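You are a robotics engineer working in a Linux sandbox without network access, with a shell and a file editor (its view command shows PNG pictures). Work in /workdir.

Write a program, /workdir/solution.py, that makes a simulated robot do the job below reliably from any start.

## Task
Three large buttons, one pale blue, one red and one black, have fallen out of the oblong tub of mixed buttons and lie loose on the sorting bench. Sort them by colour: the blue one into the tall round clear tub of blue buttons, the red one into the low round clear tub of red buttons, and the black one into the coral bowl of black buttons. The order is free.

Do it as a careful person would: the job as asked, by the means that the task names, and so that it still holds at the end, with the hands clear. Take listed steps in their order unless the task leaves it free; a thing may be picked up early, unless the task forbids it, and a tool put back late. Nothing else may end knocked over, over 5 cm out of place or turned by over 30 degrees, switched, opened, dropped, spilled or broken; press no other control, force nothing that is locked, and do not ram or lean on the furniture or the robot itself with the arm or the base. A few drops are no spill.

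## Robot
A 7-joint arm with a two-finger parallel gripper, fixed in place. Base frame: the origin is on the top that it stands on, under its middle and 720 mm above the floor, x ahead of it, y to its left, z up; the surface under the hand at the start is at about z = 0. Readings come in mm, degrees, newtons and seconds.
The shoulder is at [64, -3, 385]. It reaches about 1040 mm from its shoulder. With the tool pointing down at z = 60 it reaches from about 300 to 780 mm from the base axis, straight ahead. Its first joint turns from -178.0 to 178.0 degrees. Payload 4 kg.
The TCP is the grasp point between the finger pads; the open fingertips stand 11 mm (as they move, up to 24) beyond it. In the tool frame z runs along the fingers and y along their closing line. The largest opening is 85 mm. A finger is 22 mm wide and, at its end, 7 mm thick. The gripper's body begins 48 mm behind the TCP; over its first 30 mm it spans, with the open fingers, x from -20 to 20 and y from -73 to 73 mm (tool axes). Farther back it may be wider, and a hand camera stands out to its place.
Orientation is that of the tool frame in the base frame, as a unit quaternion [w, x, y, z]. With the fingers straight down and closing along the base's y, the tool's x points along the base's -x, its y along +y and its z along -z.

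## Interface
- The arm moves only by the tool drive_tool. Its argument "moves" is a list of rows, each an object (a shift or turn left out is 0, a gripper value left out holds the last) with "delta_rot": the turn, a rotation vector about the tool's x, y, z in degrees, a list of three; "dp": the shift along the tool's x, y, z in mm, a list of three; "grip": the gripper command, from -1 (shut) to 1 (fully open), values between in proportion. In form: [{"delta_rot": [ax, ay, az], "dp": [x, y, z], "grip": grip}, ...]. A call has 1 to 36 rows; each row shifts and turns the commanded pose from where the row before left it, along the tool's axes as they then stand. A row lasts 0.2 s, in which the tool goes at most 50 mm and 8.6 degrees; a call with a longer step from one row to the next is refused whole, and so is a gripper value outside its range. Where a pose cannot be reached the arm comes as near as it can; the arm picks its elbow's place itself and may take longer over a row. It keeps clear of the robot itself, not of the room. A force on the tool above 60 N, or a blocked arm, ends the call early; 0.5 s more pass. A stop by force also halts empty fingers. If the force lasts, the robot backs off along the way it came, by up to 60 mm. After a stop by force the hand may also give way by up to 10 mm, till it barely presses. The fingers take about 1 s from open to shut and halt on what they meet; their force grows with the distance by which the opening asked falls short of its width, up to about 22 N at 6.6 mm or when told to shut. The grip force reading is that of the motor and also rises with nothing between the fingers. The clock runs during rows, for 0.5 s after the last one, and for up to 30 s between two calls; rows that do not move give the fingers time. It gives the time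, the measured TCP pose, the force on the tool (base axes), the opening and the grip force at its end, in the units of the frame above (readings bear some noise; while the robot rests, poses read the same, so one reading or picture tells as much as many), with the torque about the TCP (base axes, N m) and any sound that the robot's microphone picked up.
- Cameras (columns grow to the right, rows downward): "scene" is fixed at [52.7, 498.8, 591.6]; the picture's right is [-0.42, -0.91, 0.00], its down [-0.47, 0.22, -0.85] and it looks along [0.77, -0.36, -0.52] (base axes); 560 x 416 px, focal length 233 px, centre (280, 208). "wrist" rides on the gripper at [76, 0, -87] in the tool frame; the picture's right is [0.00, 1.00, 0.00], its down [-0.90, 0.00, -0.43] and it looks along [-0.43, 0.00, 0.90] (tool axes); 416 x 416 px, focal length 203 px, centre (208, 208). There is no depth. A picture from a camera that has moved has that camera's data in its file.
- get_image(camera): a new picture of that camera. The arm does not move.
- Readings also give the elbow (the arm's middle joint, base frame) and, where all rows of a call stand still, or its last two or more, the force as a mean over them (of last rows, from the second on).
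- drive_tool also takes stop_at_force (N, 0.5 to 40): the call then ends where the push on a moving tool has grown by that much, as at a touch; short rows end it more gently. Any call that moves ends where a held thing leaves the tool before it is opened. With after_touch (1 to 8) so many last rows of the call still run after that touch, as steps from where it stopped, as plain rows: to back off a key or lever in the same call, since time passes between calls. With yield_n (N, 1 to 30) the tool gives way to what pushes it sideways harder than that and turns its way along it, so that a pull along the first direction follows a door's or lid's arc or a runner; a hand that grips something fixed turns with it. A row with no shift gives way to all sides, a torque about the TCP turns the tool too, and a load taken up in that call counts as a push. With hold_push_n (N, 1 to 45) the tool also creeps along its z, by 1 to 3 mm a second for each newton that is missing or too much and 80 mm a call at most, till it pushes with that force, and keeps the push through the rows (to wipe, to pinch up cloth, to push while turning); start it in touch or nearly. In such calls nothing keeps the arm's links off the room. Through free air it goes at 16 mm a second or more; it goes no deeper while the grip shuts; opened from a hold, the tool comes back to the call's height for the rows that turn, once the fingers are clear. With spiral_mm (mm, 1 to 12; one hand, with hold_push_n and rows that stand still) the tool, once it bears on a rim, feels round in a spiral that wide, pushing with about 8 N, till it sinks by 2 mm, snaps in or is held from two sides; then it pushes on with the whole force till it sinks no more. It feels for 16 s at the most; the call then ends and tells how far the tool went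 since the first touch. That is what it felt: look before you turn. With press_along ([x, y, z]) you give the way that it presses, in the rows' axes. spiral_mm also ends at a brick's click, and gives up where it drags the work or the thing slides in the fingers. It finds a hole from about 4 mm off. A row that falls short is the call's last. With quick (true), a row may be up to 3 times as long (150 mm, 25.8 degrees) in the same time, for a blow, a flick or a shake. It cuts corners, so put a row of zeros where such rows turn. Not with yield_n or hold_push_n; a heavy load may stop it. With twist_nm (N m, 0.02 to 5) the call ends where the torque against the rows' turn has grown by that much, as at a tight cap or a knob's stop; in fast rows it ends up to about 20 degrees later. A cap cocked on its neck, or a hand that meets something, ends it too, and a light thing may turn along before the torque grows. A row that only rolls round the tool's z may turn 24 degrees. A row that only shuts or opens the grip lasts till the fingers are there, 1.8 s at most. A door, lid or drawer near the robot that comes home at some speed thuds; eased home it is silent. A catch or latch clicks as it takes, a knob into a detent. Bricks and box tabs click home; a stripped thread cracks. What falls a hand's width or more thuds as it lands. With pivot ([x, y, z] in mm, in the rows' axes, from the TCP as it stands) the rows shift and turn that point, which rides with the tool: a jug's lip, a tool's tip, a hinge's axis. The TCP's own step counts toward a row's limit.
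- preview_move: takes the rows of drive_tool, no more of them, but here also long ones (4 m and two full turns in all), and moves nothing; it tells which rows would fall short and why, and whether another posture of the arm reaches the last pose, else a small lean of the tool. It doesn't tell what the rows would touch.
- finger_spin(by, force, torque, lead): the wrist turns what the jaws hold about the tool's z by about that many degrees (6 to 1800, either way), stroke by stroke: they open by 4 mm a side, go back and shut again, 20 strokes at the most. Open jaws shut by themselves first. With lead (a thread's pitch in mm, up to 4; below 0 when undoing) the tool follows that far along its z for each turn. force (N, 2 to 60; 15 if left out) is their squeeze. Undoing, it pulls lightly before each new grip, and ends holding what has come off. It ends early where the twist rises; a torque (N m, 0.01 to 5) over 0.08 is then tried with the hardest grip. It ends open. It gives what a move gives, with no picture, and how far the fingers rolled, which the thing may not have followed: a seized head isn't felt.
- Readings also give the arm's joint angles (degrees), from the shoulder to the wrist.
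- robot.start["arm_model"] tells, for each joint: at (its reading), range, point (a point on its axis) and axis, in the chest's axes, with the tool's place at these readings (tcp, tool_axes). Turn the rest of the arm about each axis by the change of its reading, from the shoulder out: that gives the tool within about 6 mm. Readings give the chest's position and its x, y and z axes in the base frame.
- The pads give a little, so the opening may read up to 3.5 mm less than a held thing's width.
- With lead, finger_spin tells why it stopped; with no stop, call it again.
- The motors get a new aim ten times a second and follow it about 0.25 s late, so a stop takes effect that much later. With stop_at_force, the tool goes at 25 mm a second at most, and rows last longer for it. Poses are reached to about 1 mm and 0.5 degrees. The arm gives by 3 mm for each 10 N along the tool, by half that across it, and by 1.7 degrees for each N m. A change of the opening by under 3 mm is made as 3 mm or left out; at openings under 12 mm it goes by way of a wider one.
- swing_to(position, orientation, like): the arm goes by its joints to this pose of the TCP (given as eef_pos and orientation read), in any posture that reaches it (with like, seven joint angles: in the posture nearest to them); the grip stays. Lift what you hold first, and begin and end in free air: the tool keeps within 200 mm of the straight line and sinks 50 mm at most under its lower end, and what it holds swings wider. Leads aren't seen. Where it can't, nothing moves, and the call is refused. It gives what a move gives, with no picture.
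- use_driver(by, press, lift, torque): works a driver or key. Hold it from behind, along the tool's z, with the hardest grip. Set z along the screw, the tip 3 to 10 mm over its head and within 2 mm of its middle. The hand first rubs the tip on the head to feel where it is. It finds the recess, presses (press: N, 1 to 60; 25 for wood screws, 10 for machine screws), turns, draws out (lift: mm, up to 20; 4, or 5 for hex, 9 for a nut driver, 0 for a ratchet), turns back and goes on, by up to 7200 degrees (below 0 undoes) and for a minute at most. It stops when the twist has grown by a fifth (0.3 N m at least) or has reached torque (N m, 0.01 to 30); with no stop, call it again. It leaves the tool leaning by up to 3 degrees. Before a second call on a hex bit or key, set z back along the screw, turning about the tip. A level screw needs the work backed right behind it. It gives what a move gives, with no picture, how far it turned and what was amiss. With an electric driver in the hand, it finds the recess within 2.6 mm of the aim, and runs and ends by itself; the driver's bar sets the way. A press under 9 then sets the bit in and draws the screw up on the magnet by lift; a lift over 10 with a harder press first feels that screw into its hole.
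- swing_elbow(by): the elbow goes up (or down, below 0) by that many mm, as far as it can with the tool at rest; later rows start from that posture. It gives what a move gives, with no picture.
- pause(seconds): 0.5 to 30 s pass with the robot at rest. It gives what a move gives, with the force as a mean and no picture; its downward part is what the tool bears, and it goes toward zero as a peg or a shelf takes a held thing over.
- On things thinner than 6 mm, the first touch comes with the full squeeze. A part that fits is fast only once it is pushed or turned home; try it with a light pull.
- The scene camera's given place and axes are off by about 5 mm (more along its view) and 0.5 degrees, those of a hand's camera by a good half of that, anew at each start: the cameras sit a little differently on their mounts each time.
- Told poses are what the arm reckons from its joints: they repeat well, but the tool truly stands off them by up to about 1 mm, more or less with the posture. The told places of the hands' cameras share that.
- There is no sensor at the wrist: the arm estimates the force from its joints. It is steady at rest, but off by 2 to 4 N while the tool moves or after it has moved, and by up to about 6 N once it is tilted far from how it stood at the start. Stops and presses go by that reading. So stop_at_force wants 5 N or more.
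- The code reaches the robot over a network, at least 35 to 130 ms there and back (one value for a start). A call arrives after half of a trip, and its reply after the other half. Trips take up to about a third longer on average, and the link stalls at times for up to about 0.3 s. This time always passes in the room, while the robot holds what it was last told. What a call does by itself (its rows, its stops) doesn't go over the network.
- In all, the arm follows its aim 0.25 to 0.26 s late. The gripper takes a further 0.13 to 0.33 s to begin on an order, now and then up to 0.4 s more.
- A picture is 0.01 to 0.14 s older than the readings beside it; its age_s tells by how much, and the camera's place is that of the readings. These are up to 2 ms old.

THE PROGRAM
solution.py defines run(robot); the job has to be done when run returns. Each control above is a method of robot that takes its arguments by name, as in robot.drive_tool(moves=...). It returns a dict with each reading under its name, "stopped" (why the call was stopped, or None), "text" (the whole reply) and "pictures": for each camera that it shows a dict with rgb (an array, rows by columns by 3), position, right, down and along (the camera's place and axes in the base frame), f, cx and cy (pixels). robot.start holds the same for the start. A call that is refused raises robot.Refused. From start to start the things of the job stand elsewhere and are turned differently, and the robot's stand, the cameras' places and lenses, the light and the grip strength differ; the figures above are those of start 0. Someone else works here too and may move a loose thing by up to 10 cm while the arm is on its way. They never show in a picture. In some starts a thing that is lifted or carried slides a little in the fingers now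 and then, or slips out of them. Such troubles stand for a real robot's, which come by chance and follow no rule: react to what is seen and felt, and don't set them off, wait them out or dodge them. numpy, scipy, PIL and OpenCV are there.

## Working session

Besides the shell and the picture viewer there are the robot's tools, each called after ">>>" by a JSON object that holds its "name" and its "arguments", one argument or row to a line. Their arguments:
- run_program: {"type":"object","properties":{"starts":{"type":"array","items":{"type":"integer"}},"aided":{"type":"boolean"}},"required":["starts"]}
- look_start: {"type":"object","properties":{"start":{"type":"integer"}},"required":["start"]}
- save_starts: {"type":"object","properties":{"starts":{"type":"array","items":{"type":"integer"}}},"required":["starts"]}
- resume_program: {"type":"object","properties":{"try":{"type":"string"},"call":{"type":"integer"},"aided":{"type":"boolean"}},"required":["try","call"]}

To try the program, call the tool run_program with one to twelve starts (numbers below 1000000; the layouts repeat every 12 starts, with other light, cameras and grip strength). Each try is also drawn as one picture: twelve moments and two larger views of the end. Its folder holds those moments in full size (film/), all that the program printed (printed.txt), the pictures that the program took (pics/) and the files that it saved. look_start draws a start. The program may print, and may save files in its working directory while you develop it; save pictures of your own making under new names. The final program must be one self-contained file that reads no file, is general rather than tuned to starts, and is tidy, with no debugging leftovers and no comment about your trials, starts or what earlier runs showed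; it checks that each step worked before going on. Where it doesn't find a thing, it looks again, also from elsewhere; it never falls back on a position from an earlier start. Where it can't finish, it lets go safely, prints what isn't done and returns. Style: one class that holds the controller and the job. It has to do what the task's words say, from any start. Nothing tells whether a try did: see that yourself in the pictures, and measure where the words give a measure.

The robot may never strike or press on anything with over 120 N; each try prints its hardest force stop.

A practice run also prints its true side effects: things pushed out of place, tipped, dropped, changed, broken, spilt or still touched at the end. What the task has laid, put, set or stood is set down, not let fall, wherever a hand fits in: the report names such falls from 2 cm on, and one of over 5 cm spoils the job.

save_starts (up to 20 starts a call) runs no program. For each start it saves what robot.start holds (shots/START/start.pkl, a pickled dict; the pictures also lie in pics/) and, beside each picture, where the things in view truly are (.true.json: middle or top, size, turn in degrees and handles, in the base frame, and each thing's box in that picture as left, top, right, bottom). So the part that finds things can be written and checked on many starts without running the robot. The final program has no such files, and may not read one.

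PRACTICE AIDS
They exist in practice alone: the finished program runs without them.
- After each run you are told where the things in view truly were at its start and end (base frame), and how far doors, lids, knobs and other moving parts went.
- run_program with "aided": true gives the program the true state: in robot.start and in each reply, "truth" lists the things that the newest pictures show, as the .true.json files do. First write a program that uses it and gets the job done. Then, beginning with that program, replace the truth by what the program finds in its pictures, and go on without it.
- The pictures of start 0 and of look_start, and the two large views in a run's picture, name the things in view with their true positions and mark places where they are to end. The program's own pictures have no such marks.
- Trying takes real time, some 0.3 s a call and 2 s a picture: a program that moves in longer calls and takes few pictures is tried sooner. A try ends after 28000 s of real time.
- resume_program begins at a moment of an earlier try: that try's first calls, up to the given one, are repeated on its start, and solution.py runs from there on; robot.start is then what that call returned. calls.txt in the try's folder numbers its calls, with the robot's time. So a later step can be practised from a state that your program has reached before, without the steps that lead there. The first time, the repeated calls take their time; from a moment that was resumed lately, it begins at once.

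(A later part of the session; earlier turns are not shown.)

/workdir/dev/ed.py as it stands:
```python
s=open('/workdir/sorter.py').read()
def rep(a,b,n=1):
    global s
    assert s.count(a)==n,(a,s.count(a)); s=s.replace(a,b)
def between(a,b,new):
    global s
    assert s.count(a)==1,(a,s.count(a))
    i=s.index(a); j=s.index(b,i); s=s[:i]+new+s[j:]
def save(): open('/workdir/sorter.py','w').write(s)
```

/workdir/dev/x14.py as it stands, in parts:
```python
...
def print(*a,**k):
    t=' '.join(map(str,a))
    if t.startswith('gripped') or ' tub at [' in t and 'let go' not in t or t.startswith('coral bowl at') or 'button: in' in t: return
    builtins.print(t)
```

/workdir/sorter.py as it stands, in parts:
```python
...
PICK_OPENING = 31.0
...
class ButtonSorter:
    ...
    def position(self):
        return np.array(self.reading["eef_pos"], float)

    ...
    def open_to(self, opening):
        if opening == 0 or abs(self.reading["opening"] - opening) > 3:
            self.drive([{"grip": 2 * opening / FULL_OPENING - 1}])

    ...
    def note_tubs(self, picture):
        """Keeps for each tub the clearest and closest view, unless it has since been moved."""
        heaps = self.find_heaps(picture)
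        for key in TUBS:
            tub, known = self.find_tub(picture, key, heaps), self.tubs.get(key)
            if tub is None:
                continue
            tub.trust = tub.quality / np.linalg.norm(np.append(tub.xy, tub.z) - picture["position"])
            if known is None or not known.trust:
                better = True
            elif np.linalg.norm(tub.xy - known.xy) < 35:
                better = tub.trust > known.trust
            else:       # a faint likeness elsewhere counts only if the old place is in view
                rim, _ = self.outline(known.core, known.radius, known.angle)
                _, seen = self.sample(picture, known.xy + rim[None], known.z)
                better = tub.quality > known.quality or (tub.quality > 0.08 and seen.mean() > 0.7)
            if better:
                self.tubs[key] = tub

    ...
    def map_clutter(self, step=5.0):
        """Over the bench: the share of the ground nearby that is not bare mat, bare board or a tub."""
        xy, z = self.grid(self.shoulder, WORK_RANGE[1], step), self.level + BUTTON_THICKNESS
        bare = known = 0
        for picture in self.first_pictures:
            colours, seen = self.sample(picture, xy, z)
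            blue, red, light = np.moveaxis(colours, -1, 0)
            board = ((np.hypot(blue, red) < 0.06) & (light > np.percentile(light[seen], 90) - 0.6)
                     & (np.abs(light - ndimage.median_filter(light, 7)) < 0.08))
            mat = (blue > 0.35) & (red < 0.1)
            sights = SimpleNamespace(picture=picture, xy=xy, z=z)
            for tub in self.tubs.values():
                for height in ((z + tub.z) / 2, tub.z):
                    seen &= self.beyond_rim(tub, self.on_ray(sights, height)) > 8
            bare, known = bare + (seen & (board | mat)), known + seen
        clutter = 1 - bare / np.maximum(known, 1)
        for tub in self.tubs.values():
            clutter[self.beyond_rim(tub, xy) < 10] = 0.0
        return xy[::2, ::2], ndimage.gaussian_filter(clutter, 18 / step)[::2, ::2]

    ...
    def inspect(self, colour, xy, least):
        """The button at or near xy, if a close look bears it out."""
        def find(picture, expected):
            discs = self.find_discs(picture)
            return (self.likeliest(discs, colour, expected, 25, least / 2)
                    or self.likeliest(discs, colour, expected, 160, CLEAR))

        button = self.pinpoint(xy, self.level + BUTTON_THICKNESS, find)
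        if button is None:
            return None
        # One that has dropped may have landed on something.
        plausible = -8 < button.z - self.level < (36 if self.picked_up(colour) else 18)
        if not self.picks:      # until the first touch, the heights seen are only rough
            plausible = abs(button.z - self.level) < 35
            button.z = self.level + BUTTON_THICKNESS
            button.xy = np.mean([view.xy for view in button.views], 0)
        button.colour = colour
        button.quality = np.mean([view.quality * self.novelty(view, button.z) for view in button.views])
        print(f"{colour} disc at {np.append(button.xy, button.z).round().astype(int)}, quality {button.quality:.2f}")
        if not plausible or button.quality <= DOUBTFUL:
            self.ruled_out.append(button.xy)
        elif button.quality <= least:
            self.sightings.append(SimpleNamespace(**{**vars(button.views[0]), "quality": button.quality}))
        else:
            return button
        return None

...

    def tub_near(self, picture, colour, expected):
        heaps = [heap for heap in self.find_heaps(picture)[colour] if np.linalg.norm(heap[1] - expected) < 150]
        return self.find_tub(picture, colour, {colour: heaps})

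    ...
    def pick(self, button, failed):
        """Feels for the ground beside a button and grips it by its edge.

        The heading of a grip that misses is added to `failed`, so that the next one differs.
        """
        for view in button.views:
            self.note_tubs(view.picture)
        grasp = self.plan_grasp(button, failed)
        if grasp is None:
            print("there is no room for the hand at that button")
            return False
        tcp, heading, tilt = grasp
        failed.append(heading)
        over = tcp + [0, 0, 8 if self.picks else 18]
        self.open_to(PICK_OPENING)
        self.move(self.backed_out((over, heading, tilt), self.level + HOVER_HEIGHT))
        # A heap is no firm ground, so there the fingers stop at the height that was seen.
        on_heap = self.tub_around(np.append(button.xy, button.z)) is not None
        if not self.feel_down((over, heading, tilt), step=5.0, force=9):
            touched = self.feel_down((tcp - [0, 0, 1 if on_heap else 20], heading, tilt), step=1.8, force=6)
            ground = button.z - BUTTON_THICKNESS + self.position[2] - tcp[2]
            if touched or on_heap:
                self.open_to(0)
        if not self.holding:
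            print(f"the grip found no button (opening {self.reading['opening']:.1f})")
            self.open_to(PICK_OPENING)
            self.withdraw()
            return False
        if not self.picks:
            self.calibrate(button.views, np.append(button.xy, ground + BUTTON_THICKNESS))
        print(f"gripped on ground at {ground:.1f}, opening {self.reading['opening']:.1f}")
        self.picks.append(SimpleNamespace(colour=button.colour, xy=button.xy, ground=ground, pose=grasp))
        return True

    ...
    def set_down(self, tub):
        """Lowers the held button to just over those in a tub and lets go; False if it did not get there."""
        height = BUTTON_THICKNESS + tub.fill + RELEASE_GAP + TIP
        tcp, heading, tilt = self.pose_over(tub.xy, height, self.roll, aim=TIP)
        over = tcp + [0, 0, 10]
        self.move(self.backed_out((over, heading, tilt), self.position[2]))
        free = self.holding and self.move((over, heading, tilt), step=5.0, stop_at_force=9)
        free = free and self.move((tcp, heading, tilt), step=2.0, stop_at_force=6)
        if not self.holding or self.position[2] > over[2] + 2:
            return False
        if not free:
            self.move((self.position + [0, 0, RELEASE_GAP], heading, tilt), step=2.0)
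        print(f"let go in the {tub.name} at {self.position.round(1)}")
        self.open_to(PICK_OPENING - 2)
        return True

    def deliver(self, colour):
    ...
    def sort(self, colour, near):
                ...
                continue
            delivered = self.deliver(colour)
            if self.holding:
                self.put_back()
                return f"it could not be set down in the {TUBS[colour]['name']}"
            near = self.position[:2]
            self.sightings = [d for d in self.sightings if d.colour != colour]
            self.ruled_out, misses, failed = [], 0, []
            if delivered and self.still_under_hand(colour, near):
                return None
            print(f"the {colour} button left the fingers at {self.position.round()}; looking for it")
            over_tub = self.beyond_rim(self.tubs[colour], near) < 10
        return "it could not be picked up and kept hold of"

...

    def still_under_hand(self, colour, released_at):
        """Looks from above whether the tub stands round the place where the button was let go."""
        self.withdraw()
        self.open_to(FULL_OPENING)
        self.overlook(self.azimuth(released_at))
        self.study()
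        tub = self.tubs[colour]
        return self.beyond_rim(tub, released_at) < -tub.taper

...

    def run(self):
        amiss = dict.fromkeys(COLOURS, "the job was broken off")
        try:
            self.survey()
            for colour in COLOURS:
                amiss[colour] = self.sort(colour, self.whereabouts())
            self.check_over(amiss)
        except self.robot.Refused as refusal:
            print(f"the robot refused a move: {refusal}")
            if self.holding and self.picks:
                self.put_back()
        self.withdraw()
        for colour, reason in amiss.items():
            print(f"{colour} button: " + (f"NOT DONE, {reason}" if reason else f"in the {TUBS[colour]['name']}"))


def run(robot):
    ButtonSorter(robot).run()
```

```bash
cd /workdir/dev && cat > e32.py <<'EOF'
from ed import *
rep('''        print(f"{colour} disc at {np.append(button.xy, button.z).round().astype(int)}, quality {button.quality:.2f}")
''','')
rep('''            print(f"the grip found no button (opening {self.reading['opening']:.1f})")
''','''            print(f"the grip missed the {button.colour} button")
''')
rep('''            print("there is no room for the hand at that button")
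''','''            print(f"there is no room for the hand at the {button.colour} button")
''')
rep('''        print(f"gripped on ground at {ground:.1f}, opening {self.reading['opening']:.1f}")
''','''        print(f"gripped the {button.colour} button at {button.xy.round()}")
''')
rep('''        print(f"let go in the {tub.name} at {self.position.round(1)}")
        self.open_to(PICK_OPENING - 2)
''','''        self.open_to(PICK_OPENING - 2)
        print(f"set it down in the {tub.name}")
''')
rep('''            print(f"the {colour} button left the fingers at {self.position.round()}; looking for it")
''','''            print(f"lost it near {near.round()}; looking for it")
''')
rep('''        for tub in self.tubs.values():
            print(f"{tub.name} at {tub.xy.round()}")
''','')
rep('''    def still_under_hand(self, colour, released_at):''','''    def tub_stands_round(self, colour, released_at):''')
rep('''self.still_under_hand(colour, near)''','''self.tub_stands_round(colour, near)''')
rep('''    def tub_near(self, picture, colour, expected):
''','''    def tub_near(self, picture, colour, expected):
        """A button's tub, if a picture shows it near a place."""
''')
rep('''        """Keeps for each tub the clearest and closest view, unless it has since been moved."""''',
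'''        """Keeps for each tub the clearest and closest view, or its new place if it has been moved."""''')
rep('''    def run(self):
''','''    def run(self):
        """Sorts the three buttons, checks the result and tells what is done and what is not."""
''')
save()
EOF
python3 e32.py && cd .. && awk 'length>120{print FILENAME": "FNR": "length}' sorter.py; python3 -m pyflakes sorter.py 2>&1 | head; sed -n '/def follow_up/,$p' sorter.py
```

```text
python3.13: No module named pyflakes
    def follow_up(self, colour, near, radius, least):
        """Looks closely at the likeliest discs seen so far. The first that proves a button, or None."""
        for _ in range(4):
            disc = self.likeliest([d for d in self.sightings if not self.put_away(d)], colour, near, radius, least)
            if disc is None:
                break
            self.sightings = [d for d in self.sightings if np.linalg.norm(d.xy - disc.xy) > 20]
            button = self.inspect(colour, disc.xy, least)
            if button:
                return button
        return None

    def find_button(self, colour, near, everywhere):
        """Looks round a place and then, if asked, over the whole bench; clear discs come first."""
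        stages = [(self.places_round(near), 500, CLEAR)]
        if self.picked_up(colour):
            stages = [(self.places_round(near), 250, CLEAR), ([], 200, DOUBTFUL)]
        if everywhere:
            stages += [(self.bench_places(near), np.inf, CLEAR), ([], np.inf, DOUBTFUL)]
        for places, radius, least in stages:
            for place, roll in [(None, None)] + places:
                if place is not None:
                    self.travel(place, SEARCH_HEIGHT, roll)
                    self.open_to(FULL_OPENING)
                    self.study()
                button = self.follow_up(colour, near, radius, least)
                if button:
                    return button
        return None

    def overview(self):
        """Pictures from high up that cover the bench between them. The hand ends over its middle."""
        side = np.copysign(1.0, self.position[1])
        self.withdraw()
        self.open_to(FULL_OPENING)
        self.overlook(38.0 * side)
        pictures = [self.look()]
        for azimuth in (35.0 * side, -35.0 * side):
            self.travel(self.polar(330.0, azimuth), SURVEY_HEIGHT - 40, 0.0)
            pictures.append(self.look())
        for azimuth in (-38.0 * side, 0.0):
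            self.overlook(azimuth)
            pictures.append(self.look())
        return pictures

    def find_strays(self):
        """Looks over the bench afresh for buttons that lie outside their tubs."""
        self.sightings = [disc for picture in self.overview() for disc in self.find_discs(picture)]
        found = [self.follow_up(colour, self.tubs[colour].xy, np.inf, CLEAR)
                 for colour in COLOURS if colour in self.tubs]
        return [button for button in found if button]

    def tub_near(self, picture, colour, expected):
        """A button's tub, if a picture shows it near a place."""
        heaps = [heap for heap in self.find_heaps(picture)[colour] if np.linalg.norm(heap[1] - expected) < 150]
        return self.find_tub(picture, colour, {colour: heaps})

    def locate_tub(self, colour):
        """Finds the exact middle of a button's tub, looking round for it if it has gone."""
        held, near = self.holding, self.tubs[colour].xy
        for place, roll in [(None, None)] + self.places_round(near) + self.bench_places(near):
            if held and not self.holding:
                break
            if place is not None:
                self.tubs[colour].trust = 0.0
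                self.travel(place, SEARCH_HEIGHT, roll)
                self.note_tubs(self.look())
            tub = self.tubs[colour]
            fix = tub.trust and self.pinpoint(tub.xy, tub.z, lambda picture, xy: self.tub_near(picture, colour, xy))
            if fix:
                tub.xy, tub.trust = fix.xy, np.inf
                return True
        return False

    def tub_unmoved(self, colour):
        """Whether one look shows a tub where it was located."""
        tub = self.tubs[colour]
        seen = self.tub_near(self.look(), colour, tub.xy)
        return tub.trust == np.inf and seen is not None and np.linalg.norm(seen.xy - tub.xy) < 10

    # ------------------------------------------------------------------ the job

    def pick(self, button, failed):
        """Feels for the ground beside a button and grips it by its edge.

        The heading of a grip that misses is added to `failed`, so that the next one differs.
        """
        for view in button.views:
            self.note_tubs(view.picture)
        grasp = self.plan_grasp(button, failed)
        if grasp is None:
            print(f"there is no room for the hand at the {button.colour} button")
            return False
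        tcp, heading, tilt = grasp
        failed.append(heading)
        over = tcp + [0, 0, 8 if self.picks else 18]
        self.open_to(PICK_OPENING)
        self.move(self.backed_out((over, heading, tilt), self.level + HOVER_HEIGHT))
        # A heap is no firm ground, so there the fingers stop at the height that was seen.
        on_heap = self.tub_around(np.append(button.xy, button.z)) is not None
        if not self.feel_down((over, heading, tilt), step=5.0, force=9):
            touched = self.feel_down((tcp - [0, 0, 1 if on_heap else 20], heading, tilt), step=1.8, force=6)
            ground = button.z - BUTTON_THICKNESS + self.position[2] - tcp[2]
            if touched or on_heap:
                self.open_to(0)
        if not self.holding:
            print(f"the grip missed the {button.colour} button")
            self.open_to(PICK_OPENING)
            self.withdraw()
            return False
        if not self.picks:
            self.calibrate(button.views, np.append(button.xy, ground + BUTTON_THICKNESS))
        print(f"gripped the {button.colour} button at {button.xy.round()}")
        self.picks.append(SimpleNamespace(colour=button.colour, xy=button.xy, ground=ground, pose=grasp))
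        return True

    def carry(self, colour):
        """Lifts the held button and takes it over its tub, low where it can, so that it can't fall far."""
        self.withdraw(self.free_height(self.fingertips[:2], self.roll, 0.0))
        if not self.holding:
            return
        route, clutter = self.plan_route(colour)
        plans = []
        for end in np.unique(np.clip(self.roll + np.arange(-120, 121, 60), -135, 135)):
            rolls = np.linspace(self.roll, end, len(route))
            heights = [self.free_height(*station) for station in zip(route, rolls, clutter)]
            heights[0] = max(heights[0], self.position[2] - self.level)
            heights = ndimage.maximum_filter1d(heights, 3)
            plans.append((heights.sum() + abs(end - self.roll) / 4, heights, rolls))
        _, heights, rolls = min(plans, key=lambda plan: plan[0])
        self.move(*(self.pose_over(*station, aim=TIP) for station in zip(route, heights, rolls)), step=30.0)

    def set_down(self, tub):
        """Lowers the held button to just over those in a tub and lets go; False if it did not get there."""
        height = BUTTON_THICKNESS + tub.fill + RELEASE_GAP + TIP
        tcp, heading, tilt = self.pose_over(tub.xy, height, self.roll, aim=TIP)
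        over = tcp + [0, 0, 10]
        self.move(self.backed_out((over, heading, tilt), self.position[2]))
        free = self.holding and self.move((over, heading, tilt), step=5.0, stop_at_force=9)
        free = free and self.move((tcp, heading, tilt), step=2.0, stop_at_force=6)
        if not self.holding or self.position[2] > over[2] + 2:
            return False
        if not free:
            self.move((self.position + [0, 0, RELEASE_GAP], heading, tilt), step=2.0)
        self.open_to(PICK_OPENING - 2)
        print(f"set it down in the {tub.name}")
        return True

    def deliver(self, colour):
        """Takes the held button to its tub. Returns whether it was set down there."""
        self.carry(colour)
        for attempt in range(3):
            located = self.holding and ((attempt == 0 and self.tub_unmoved(colour)) or self.locate_tub(colour))
            if not located:
                break
            if self.set_down(self.tubs[colour]):
                return True
        return False

    def put_back(self):
        """Lays the held button where it was picked up."""
        tcp, heading, tilt = self.picks[-1].pose
        self.travel(tcp[:2], HOVER_HEIGHT, heading - self.azimuth(tcp))
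        self.move(self.backed_out((tcp, heading, tilt), self.level + HOVER_HEIGHT))
        self.move((tcp - [0, 0, 20], heading, tilt), step=3.5, stop_at_force=6)
        self.open_to(PICK_OPENING)
        self.withdraw()

    def sort(self, colour, near):
        """Gets the button that lies near a place into its tub. Returns what is amiss, or None."""
        if colour not in self.tubs or not self.locate_tub(colour):
            return f"the {TUBS[colour]['name']} was not found"
        over_tub, misses, failed = False, 0, []
        for _ in range(20):
            button = self.find_button(colour, near, everywhere=not over_tub)
            if button is None and over_tub:
                print(f"it fell over the {TUBS[colour]['name']} and lies nowhere round it")
                return None
            if button is None:
                return "it was not found"
            near, over_tub = button.xy, False
            if not self.pick(button, failed):
                misses += 1
                if misses % (5 if button.quality > CLEAR else 2):
                    self.sightings.append(button.views[0])
                else:
                    self.ruled_out.append(button.xy)
                continue
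            delivered = self.deliver(colour)
            if self.holding:
                self.put_back()
                return f"it could not be set down in the {TUBS[colour]['name']}"
            near = self.position[:2]
            self.sightings = [d for d in self.sightings if d.colour != colour]
            self.ruled_out, misses, failed = [], 0, []
            if delivered and self.tub_stands_round(colour, near):
                return None
            print(f"lost it near {near.round()}; looking for it")
            over_tub = self.beyond_rim(self.tubs[colour], near) < 10
        return "it could not be picked up and kept hold of"

    def whereabouts(self):
        """Where loose buttons are to be expected: by the others, or by the tub they fell from."""
        places = [pick.xy for pick in self.picks[:1]]
        if "mixed" in self.tubs:
            places.append(self.tubs["mixed"].xy)
        return np.mean(places, 0) if places else self.polar(450.0, 0.0)

    def tub_stands_round(self, colour, released_at):
        """Looks from above whether the tub stands round the place where the button was let go."""
        self.withdraw()
        self.open_to(FULL_OPENING)
        self.overlook(self.azimuth(released_at))
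        self.study()
        tub = self.tubs[colour]
        return self.beyond_rim(tub, released_at) < -tub.taper

    def survey(self):
        """Looks over the bench from above, and closer where a tub has not shown."""
        self.first_pictures = self.overview()
        self.balance_white(self.first_pictures)
        for picture in self.first_pictures:
            self.note_tubs(picture)
        self.sightings = [disc for picture in self.first_pictures for disc in self.find_discs(picture)]
        for place, roll in self.bench_places(self.whereabouts()):
            if len(self.tubs) == len(TUBS):
                break
            self.travel(place, SEARCH_HEIGHT, roll)
            self.study()

    def check_over(self, amiss):
        """Sorts again what still lies loose, as a button may have sprung out of its tub unseen."""
        for retry in (True, True, False):
            strays = self.find_strays()
            for button in strays:
                amiss[button.colour] = f"it lies loose at {button.xy.round()}"
                if retry:
                    self.sightings.append(button.views[0])
                    amiss[button.colour] = self.sort(button.colour, button.xy)
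            if not any(amiss[button.colour] is None for button in strays):
                return

    def run(self):
        """Sorts the three buttons, checks the result and tells what is done and what is not."""
        amiss = dict.fromkeys(COLOURS, "the job was broken off")
        try:
            self.survey()
            for colour in COLOURS:
                amiss[colour] = self.sort(colour, self.whereabouts())
            self.check_over(amiss)
        except self.robot.Refused as refusal:
            print(f"the robot refused a move: {refusal}")
            if self.holding and self.picks:
                self.put_back()
        self.withdraw()
        for colour, reason in amiss.items():
            print(f"{colour} button: " + (f"NOT DONE, {reason}" if reason else f"in the {TUBS[colour]['name']}"))


def run(robot):
    ButtonSorter(robot).run()
```

```bash
cd /workdir && cp sorter.py solution.py && cmp sorter.py solution.py && wc -l solution.py && python3 -c "import ast;ast.parse(open('solution.py').read())" && cat solution.py | head -420
```

```text
1013 solution.py
"""Sort three loose buttons by colour into their tubs, guided by the wrist camera and by touch.

Lengths are in mm and angles in degrees, in the base frame. The tool's attitude is a heading
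(where the camera side of the hand faces) and a tilt (a level vector: the way the fingers point
off the vertical, its length the angle). Roll is the heading counted from straight outward.
"""
from types import SimpleNamespace

import cv2
import numpy as np
from scipy import ndimage, sparse
from scipy.sparse.csgraph import dijkstra
from scipy.spatial.transform import Rotation

COLOURS = ("blue", "red", "black")
BUTTON_RADIUS = 10.0
BUTTON_THICKNESS = 4.0

# A rim is a rectangle of half sides `core`, grown by `radius`; the wall draws in by `taper`
# down to the foot. The buttons in it reach `fill` above the foot.
TUBS = {
    "blue": dict(name="tall tub", core=(0, 0), radius=76, height=98, taper=18, fill=10),
    "red": dict(name="low tub", core=(0, 0), radius=76, height=53, taper=18, fill=10),
    "black": dict(name="coral bowl", core=(0, 0), radius=90, height=79, taper=28, fill=26),
    "mixed": dict(name="oblong tub", core=(90, 53), radius=40, height=61, taper=18, fill=38),
}

TIP = 23.5                  # from the TCP to the ends of the nearly shut fingers
PAD = 11.0                  # half the width of a finger
RELEASE_GAP = 6.0           # over a heap: buttons that are pressed together spring apart
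PICK_OPENING = 31.0
FULL_OPENING = 85.0
# The hand's outline at the picking opening: height over the fingertips, half x, half y.
HAND = np.array([(0, 11, 23), (20, 11, 27), (38, 14, 32), (55, 19, 46), (72, 20, 60),
                 (88, 22, 68), (102, 38, 68), (140, 45, 50)], float)
CAMERA_CORNERS = [(x, y, TIP - 92) for x in (50, 75, 100) for y in (-25, 0, 25)]
WRIST_RANGE = (248.0, 705.0)    # easy distances from the shoulder to the wrist
WORK_RANGE = (70.0, 880.0)      # distances from the first joint's axis that a leaning tool reaches

LOW_HEIGHT = 60.0           # TCP heights over the bench: fingertips clear of flat things,
HOVER_HEIGHT = 150.0        # fingertips just clear of every rim,
SEARCH_HEIGHT = 240.0       # a look at a part of the bench,
SURVEY_HEIGHT = 370.0       # and a look at most of it

CLEAR, DOUBTFUL = 0.55, 0.27    # how well a disc must rate as a button, at first and at the least

# Colours are handled as (blueness, redness, log brightness); these steps are plainly visible.
CONTRAST = np.array([0.25, 0.2, 0.4], np.float32)


class ButtonSorter:
    """Drives the arm, reads its pictures and does the job."""

    def __init__(self, robot):
        self.robot = robot
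        self.reading = robot.start
        model = robot.start["arm_model"]
        joints = np.array(model["point"], float)
        self.shoulder = np.append(joints[0, :2], joints[1, 2]) + robot.start["chest position"]
        self.wrist_length = np.linalg.norm(joints[5] - model["tcp"])
        point, heading, tilt = self.pose
        camera = robot.start["pictures"]["wrist"]["position"]
        self.camera_place = self.rotation(heading, tilt).inv().apply(camera - point)
        self.mount_error = np.zeros(3)      # of the camera, in its own axes
        self.white_gains = np.ones(3)
        self.first_pictures = []    # the bench before anything was touched
        self.tubs = {}              # colour: shape and place
        self.sightings = []         # discs seen and not yet looked at closely
        self.ruled_out = []         # places where a disc proved to be no button
        self.picks = []             # each grip that held: colour, place, ground height, pose

    # ------------------------------------------------------------------ geometry

    @staticmethod
    def unit(angle):
        angle = np.radians(angle)
        return np.stack([np.cos(angle), np.sin(angle)], -1)

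    @classmethod
    def spokes(cls, count):
        return cls.unit(np.arange(count) * 360.0 / count)

    @staticmethod
    def rotation(heading, tilt):
        lean = Rotation.from_rotvec([tilt[1], -tilt[0], 0.0], degrees=True)
        return lean * Rotation.from_euler("xz", [180.0, heading], degrees=True)

    @property
    def level(self):
        """The bench's height, as far as it has been felt."""
        return min((pick.ground for pick in self.picks), default=0.0)

    def picked_up(self, colour):
        return [pick for pick in self.picks if pick.colour == colour]

    def azimuth(self, point):
        return np.degrees(np.arctan2(point[1] - self.shoulder[1], point[0] - self.shoulder[0]))

    def outreach(self, xy):
        return np.linalg.norm(np.asarray(xy)[..., :2] - self.shoulder[:2], axis=-1)

    def polar(self, reach, azimuth):
        return self.shoulder[:2] + reach * self.unit(azimuth)

    def in_easy_reach(self, tcp, finger_axis):
        span = np.linalg.norm(tcp - self.wrist_length * finger_axis - self.shoulder, axis=-1)
        return (span >= WRIST_RANGE[0]) & (span <= WRIST_RANGE[1])

    def pose_over(self, xy, height, roll, aim=0.0):
        """A pose over xy that leans as little as reach allows. Its axis meets xy `aim` lower."""
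        azimuth = self.azimuth(xy)
        for lean in sorted(range(-36, 37), key=abs):
            tilt = lean * self.unit(azimuth)
            axis = self.rotation(0.0, tilt).apply([0, 0, 1])
            tcp = np.append(xy + aim * axis[:2] / axis[2], self.level + height)
            if self.in_easy_reach(tcp, axis):
                break
        return tcp, azimuth + roll, tilt

    def beyond_rim(self, tub, xy):
        """How far points lie outside a tub's rim, seen from above; below 0 inside."""
        c, s = self.unit(tub.angle)
        q = np.abs((xy - tub.xy) @ np.array([[c, -s], [s, c]])) - tub.core
        return np.linalg.norm(np.maximum(q, 0), axis=-1) + np.minimum(q.max(-1), 0) - tub.radius

    def beyond_wall(self, tub, points):
        """How far points lie outside a tub's wall at their own height, and over its rim."""
        over = points[..., 2] - self.level - tub.height - BUTTON_THICKNESS
        inset = tub.taper * np.clip(-over / tub.height, 0, 1)
        return self.beyond_rim(tub, points[..., :2]) + inset, over

    def tub_around(self, point):
        """The key of the tub that a point lies in, or None."""
        return next((key for key, tub in self.tubs.items() if self.beyond_wall(tub, point)[0] < -3), None)

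    # ------------------------------------------------------------------ the arm

    @property
    def position(self):
        return np.array(self.reading["eef_pos"], float)

    @property
    def pose(self):
        """Position, heading and tilt; the heading is unwound as the last joint is."""
        tool = Rotation.from_quat(np.roll(self.reading["orientation"], -1))
        axis = tool.apply([0, 0, 1])
        tilt = axis[:2] / max(np.hypot(*axis[:2]), 1e-9) * np.degrees(np.arccos(min(-axis[2], 1)))
        heading = (self.rotation(0.0, tilt).inv() * tool).as_rotvec(degrees=True)[2] * -1
        wound = self.azimuth(self.position) + self.reading["joint angles"][6]
        return self.position, heading + 360 * round((wound - heading) / 360), tilt

    @property
    def fingertips(self):
        point, heading, tilt = self.pose
        return point + self.rotation(heading, tilt).apply([0, 0, TIP])

    @property
    def roll(self):
        return self.pose[1] - self.azimuth(self.position)

    @property
    def holding(self):
        return abs(self.reading["opening"] - 2 * BUTTON_RADIUS + 0.5) < 3.0

    def drive(self, rows, **options):
        """Runs rows; tells whether they ran without a stop."""
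        for first in range(0, len(rows), 36):
            self.reading = self.robot.drive_tool(moves=rows[first:first + 36], **options)
            if self.reading["stopped"]:
                return False
        return True

    def move(self, *poses, step=45.0, **options):
        """Goes through poses on straight lines, `step` mm a row at most."""
        rows = []
        last = self.pose
        at, tool = last[0], self.rotation(*last[1:])
        for pose in poses:
            turn = abs(pose[1] - last[1]) + np.linalg.norm(pose[2] - last[2])
            count = int(max(np.linalg.norm(pose[0] - last[0]) / step, turn / 8.0)) + 1
            for part in np.arange(1, count + 1) / count:
                point, heading, tilt = (a + part * (b - a) for a, b in zip(last, pose))
                turned = self.rotation(heading, tilt)
                rows.append({"dp": tool.inv().apply(point - at).tolist(),
                             "delta_rot": (tool.inv() * turned).as_rotvec(degrees=True).tolist()})
                at, tool = point, turned
            last = pose
        return self.drive(rows, **options)

    def feel_down(self, pose, step, force):
        """Creeps toward a pose. True once two touches in a row have come at the same height."""
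        last = np.inf
        while not self.move(pose, step=step, stop_at_force=force):
            if last - self.position[2] < 0.8:
                return True
            last = self.position[2]
        return False

    def withdraw(self, height=HOVER_HEIGHT):
        """Backs out along the fingers, gently at first, if the hand is lower than a height."""
        start, end = self.position[2], self.level + height
        if start < end - 5:
            stages = [start + rise for rise in (1, 3, 6, 10, 16, 25, 40) if start + rise < end]
            self.move(*(self.backed_out(self.pose, z) for z in (*stages, end)), step=25.0)

    def backed_out(self, pose, z):
        point, heading, tilt = pose
        axis = self.rotation(heading, tilt).apply([0, 0, 1])
        return point + axis * (z - point[2]) / axis[2], heading, tilt

    def travel(self, xy, height, roll, aim=0.0):
        """Goes on an arc round the base to a pose over xy, never under the hovering height."""
        self.withdraw()
        goal = self.pose_over(xy, height, roll, aim)
        ends = np.array([(self.outreach(p), self.azimuth(p), p[2] - self.level, r)
                         for p, r in ((self.position, self.roll), (goal[0], roll))])
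        count = int(abs(ends[1, 1] - ends[0, 1]) / 15) + 2
        via = [self.pose_over(self.polar(reach, azimuth), up, rolled)
               for reach, azimuth, up, rolled in np.linspace(*ends, count)[1:-1]]
        return self.move(*via, goal)

    def roll_to(self, roll):
        turn = self.roll - roll
        count = int(abs(turn) / 23) + 1
        if abs(turn) > 2:
            self.drive([{"delta_rot": [0.0, 0.0, turn / count]}] * count)

    def open_to(self, opening):
        if opening == 0 or abs(self.reading["opening"] - opening) > 3:
            self.drive([{"grip": 2 * opening / FULL_OPENING - 1}])

    def overlook(self, azimuth):
        """Goes high over the bench, and into the plain elbow-up posture where a swing can."""
        self.withdraw()
        if self.position[2] < self.level + SEARCH_HEIGHT:
            self.travel(self.position[:2], SURVEY_HEIGHT - 70, self.roll)
        xy = self.polar(490.0, azimuth)
        tool = self.rotation(azimuth, 14.0 * self.unit(azimuth))
        try:
            self.reading = self.robot.swing_to(
                position=[*xy.tolist(), self.level + SURVEY_HEIGHT],
                orientation=np.roll(tool.as_quat(), 1).tolist(),
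                like=[float(azimuth), 15.0, 0.0, 95.0, 0.0, 55.0, 0.0])
        except self.robot.Refused:
            self.travel(xy, SURVEY_HEIGHT, 0.0)

    # ------------------------------------------------------------------ pictures

    def look(self):
        picture = self.robot.get_image(camera="wrist")["pictures"]["wrist"]
        return dict(picture, rgb=picture["rgb"].astype(np.float32), opening=self.reading["opening"])

    @staticmethod
    def axes(picture):
        return np.array([picture["right"], picture["down"], picture["along"]])

    def eye(self, picture):
        return picture["position"] + self.mount_error @ self.axes(picture)

    def calibrate(self, views, point):
        """Shifts the camera so that the views of a point, known by touch, lead to it."""
        errors = []
        for view in views:
            ray = np.append(view.xy, view.z) - self.eye(view.picture)
            miss = point - self.eye(view.picture)
            errors.append(self.axes(view.picture) @ (miss - ray * (miss @ ray) / (ray @ ray)))
        self.mount_error += np.mean(errors, 0)

    def balance_white(self, pictures):
        """Takes the colour cast from the bright, nearly grey parts of the pictures."""
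        pixels = np.concatenate([p["rgb"][:int(p["cy"])].reshape(-1, 3) for p in pictures])
        low, high = pixels.min(1), pixels.max(1)
        white = pixels[(low > 110) & (high < 248) & (low > 0.72 * high)]
        if len(white) > 500:
            self.white_gains = 1 / np.median(white / white.mean(1, keepdims=True), 0)

    def sample(self, picture, xy, z):
        """The colours at points xy of the level plane z, and which of them are in view."""
        ray = np.concatenate([xy, np.full(xy.shape[:-1] + (1,), z)], -1) - self.eye(picture)
        depth = np.maximum(ray @ picture["along"], 1.0)
        u, v = ray @ picture["right"] / depth, ray @ picture["down"] / depth
        column = (picture["cx"] + picture["f"] * u - 0.5).astype(np.float32)
        row = (picture["cy"] + picture["f"] * v - 0.5).astype(np.float32)
        rows, columns = picture["rgb"].shape[:2]
        hand = (v > 0.27) | ((v > 0.05) & (np.abs(u) < (picture["opening"] + 44) / 220))
        between_fingers = (v < 0.55) & (np.abs(u) < (picture["opening"] - 40) / 150)
        seen = ((column >= 0) & (column <= columns - 1) & (row >= 0) & (row <= rows - 1)
                & (between_fingers | ~hand))
        rgb = cv2.remap(picture["rgb"], column, row, cv2.INTER_LINEAR,
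                        borderMode=cv2.BORDER_REPLICATE) * self.white_gains
        mean = rgb.mean(-1) + 12
        colours = [(rgb[..., 2] - rgb[..., 1]) / mean, (rgb[..., 0] - rgb[..., 1]) / mean, np.log(mean)]
        return np.stack(colours, -1).astype(np.float32), seen

    @staticmethod
    def grid(centre, half, step):
        ticks = np.arange(-half, half + step / 2, step)
        return np.stack(np.meshgrid(centre[0] + ticks, centre[1] + ticks, indexing="ij"), -1)

    def top_view(self, picture, z, step):
        """The picture redrawn on the level plane z: points, colours, and which are in view."""
        xy = self.grid(picture["position"], 1.35 * (picture["position"][2] - z), step)
        colours, seen = self.sample(picture, xy, z)
        box = ndimage.find_objects(seen.astype(int))[0]
        return xy[box], colours[box], seen[box]

    def on_ray(self, sighting, z):
        """Where the line of sight through a sighting meets the level plane z."""
        eye = self.eye(sighting.picture)
        return eye[:2] + (sighting.xy - eye[:2]) * (eye[2] - z) / (eye[2] - sighting.z)

    def triangulate(self, first, second):
        """Where two lines of sight meet, and by how much they miss each other."""
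        low, high = (self.on_ray(first, z) - self.on_ray(second, z) for z in (0.0, 1.0))
        z = low @ (low - high) / np.sum((low - high) ** 2)
        a, b = self.on_ray(first, z), self.on_ray(second, z)
        return np.append((a + b) / 2, z), np.linalg.norm(a - b)

    # ------------------------------------------------------------------ seeing buttons

    def find_discs(self, picture, step=1.5):
        """All button-sized discs of the three colours that lie in reach and are not put away."""
        z = self.level + BUTTON_THICKNESS
        xy, colours, seen = self.top_view(picture, z, step)
        fine = cv2.GaussianBlur(colours / CONTRAST, (0, 0), 1.2 / step)
        core = cv2.GaussianBlur(fine, (0, 0), 3.5 / step)
        score = np.zeros(seen.shape, np.float32)
        for spoke in self.spokes(12):
            face, near, far = (np.roll(fine, tuple(-np.round(r * spoke / step).astype(int)), (0, 1))
                               for r in (5.5, 15, 21))
            contrast = np.linalg.norm(core - near, axis=-1)
            uneven = np.linalg.norm(face - core, axis=-1) + np.linalg.norm(near - far, axis=-1)
            score += np.clip(contrast - 0.3, 0, 1) * np.clip(1 - uneven / (contrast + 0.1), 0, 1) / 12
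        reach = self.outreach(xy)
        score *= ndimage.minimum_filter(seen, int(26 / step), mode="constant")
        score *= (reach > WORK_RANGE[0]) & (reach < WORK_RANGE[1])
        discs = []
        for peak in np.argwhere((score == ndimage.maximum_filter(score, int(20 / step))) & (score > 0.36)):
            disc = self.fit_disc(picture, xy[tuple(peak)], z)
            if disc and not self.put_away(disc):
                disc.quality *= min(1.0, score[tuple(peak)] / 0.65) * self.novelty(disc, z)
                discs.append(disc)
        return discs

    def fit_disc(self, picture, xy, z):
        """Fits a circle to the edge round xy, names its colour and rates it as a button, 0 to 1."""
        spokes, radii = self.spokes(32), np.arange(0, 20.1, 0.5)
        basis = np.column_stack([spokes, np.ones(len(spokes))])
        face, fringe = (radii >= 2) & (radii <= 8), (radii >= 12.5) & (radii <= 14.5)
        for _ in range(3):
            colours, _ = self.sample(picture, xy + spokes[:, None] * radii[:, None], z)
            light = np.exp(colours[..., 2:])
            linear = np.concatenate([colours[..., :2] * light, 0.3 * light], -1)
            around = linear[:, fringe].mean(1) - np.median(linear[:, face], (0, 1))
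            change = np.median(around, 0)
            # Spokes that end on something other than the usual ground have no say.
            clear = np.linalg.norm(around - change, axis=1) < 0.7 * np.linalg.norm(change)
            if clear.sum() < 14:
                return None
            slope = ndimage.gaussian_filter1d(linear @ change, 2.0, axis=1, order=1)
            slope = ndimage.gaussian_filter1d(slope, 0.6, axis=0, mode="wrap")
            edge = radii[np.where((radii >= 6) & (radii <= 14), slope, -np.inf).argmax(1)]
            fit = np.array([0, 0, np.median(edge[clear])])
            for _ in range(6):
                weight = clear / (1 + (edge - basis @ fit) ** 2)
                fit = np.linalg.lstsq(basis * weight[:, None], edge * weight, rcond=None)[0]
            xy = xy + np.clip(fit[:2], -4, 4)
        ground = np.median(colours[clear][:, radii >= 13], (0, 1))
        colour = self.name_colour(colours[:, face].reshape(-1, 3), ground)
        if colour is None:
            return None
        roundness = np.sum(clear * np.exp(-(edge - basis @ fit) ** 2)) / max(clear.sum(), 22)
        misfit = max(abs(fit[2] - BUTTON_RADIUS - 0.2) - 1.0, 0.0)
        return SimpleNamespace(picture=picture, xy=xy, z=z, colour=colour, ground=ground,
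                               quality=roundness ** 2 * np.exp(-misfit ** 2))

    @staticmethod
    def name_colour(face, ground):
        """A black button may glint and a blue one wash out, so their darkest parts decide."""
        blue, red, light = np.median(face, 0)
        darkest = np.percentile(face[:, 2], 20)
        if red > 0.35 and blue > 0.02:
            return "red"
        if darkest < 4.65 and -0.1 < red < 0.2 and -0.1 < blue < 0.33:
            return "black"
        washed_out = darkest > 4.85 and red < 0.03 and light > ground[2] + 0.3
        if -0.05 < blue < 0.35 and darkest > 4.4 and (red < -0.08 or washed_out):
            return "blue"
        return None

    def novelty(self, disc, z):
        """Marks down what looks like a fallen button but showed there, at height z, from the first."""
        def contrast(picture, xy, height):
            colours, seen = self.sample(picture, xy + self.spokes(16) * np.c_[[3, 6, 15, 17]][:, None], height)
            return (colours[:2].mean((0, 1)) - np.median(colours[2:], (0, 1))) / CONTRAST, seen.all()

        xy = self.on_ray(disc, z)
        picks = self.picked_up(disc.colour)
        if not picks or np.linalg.norm(xy - picks[0].xy) < 20:
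            return 1.0
        now, _ = contrast(disc.picture, disc.xy, disc.z)
        earlier = [contrast(picture, xy, z) for picture in self.first_pictures]
        shares = [then @ now / (now @ now) for then, seen in earlier if seen]
        if not shares:
            return 0.5
        return 0.3 if np.median(shares) > 0.4 else 1.0

    def put_away(self, disc):
        """Whether a disc lies among the buttons of its own tub or of the mixed one."""
        for key in (disc.colour, "mixed"):
            if key in self.tubs:
                tub = self.tubs[key]
                z = self.level + tub.fill + BUTTON_THICKNESS
                if self.beyond_wall(tub, np.append(self.on_ray(disc, z), z))[0] < 4:
                    return True
        return False

    # ------------------------------------------------------------------ seeing tubs

    def find_heaps(self, picture, step=3.0):
```

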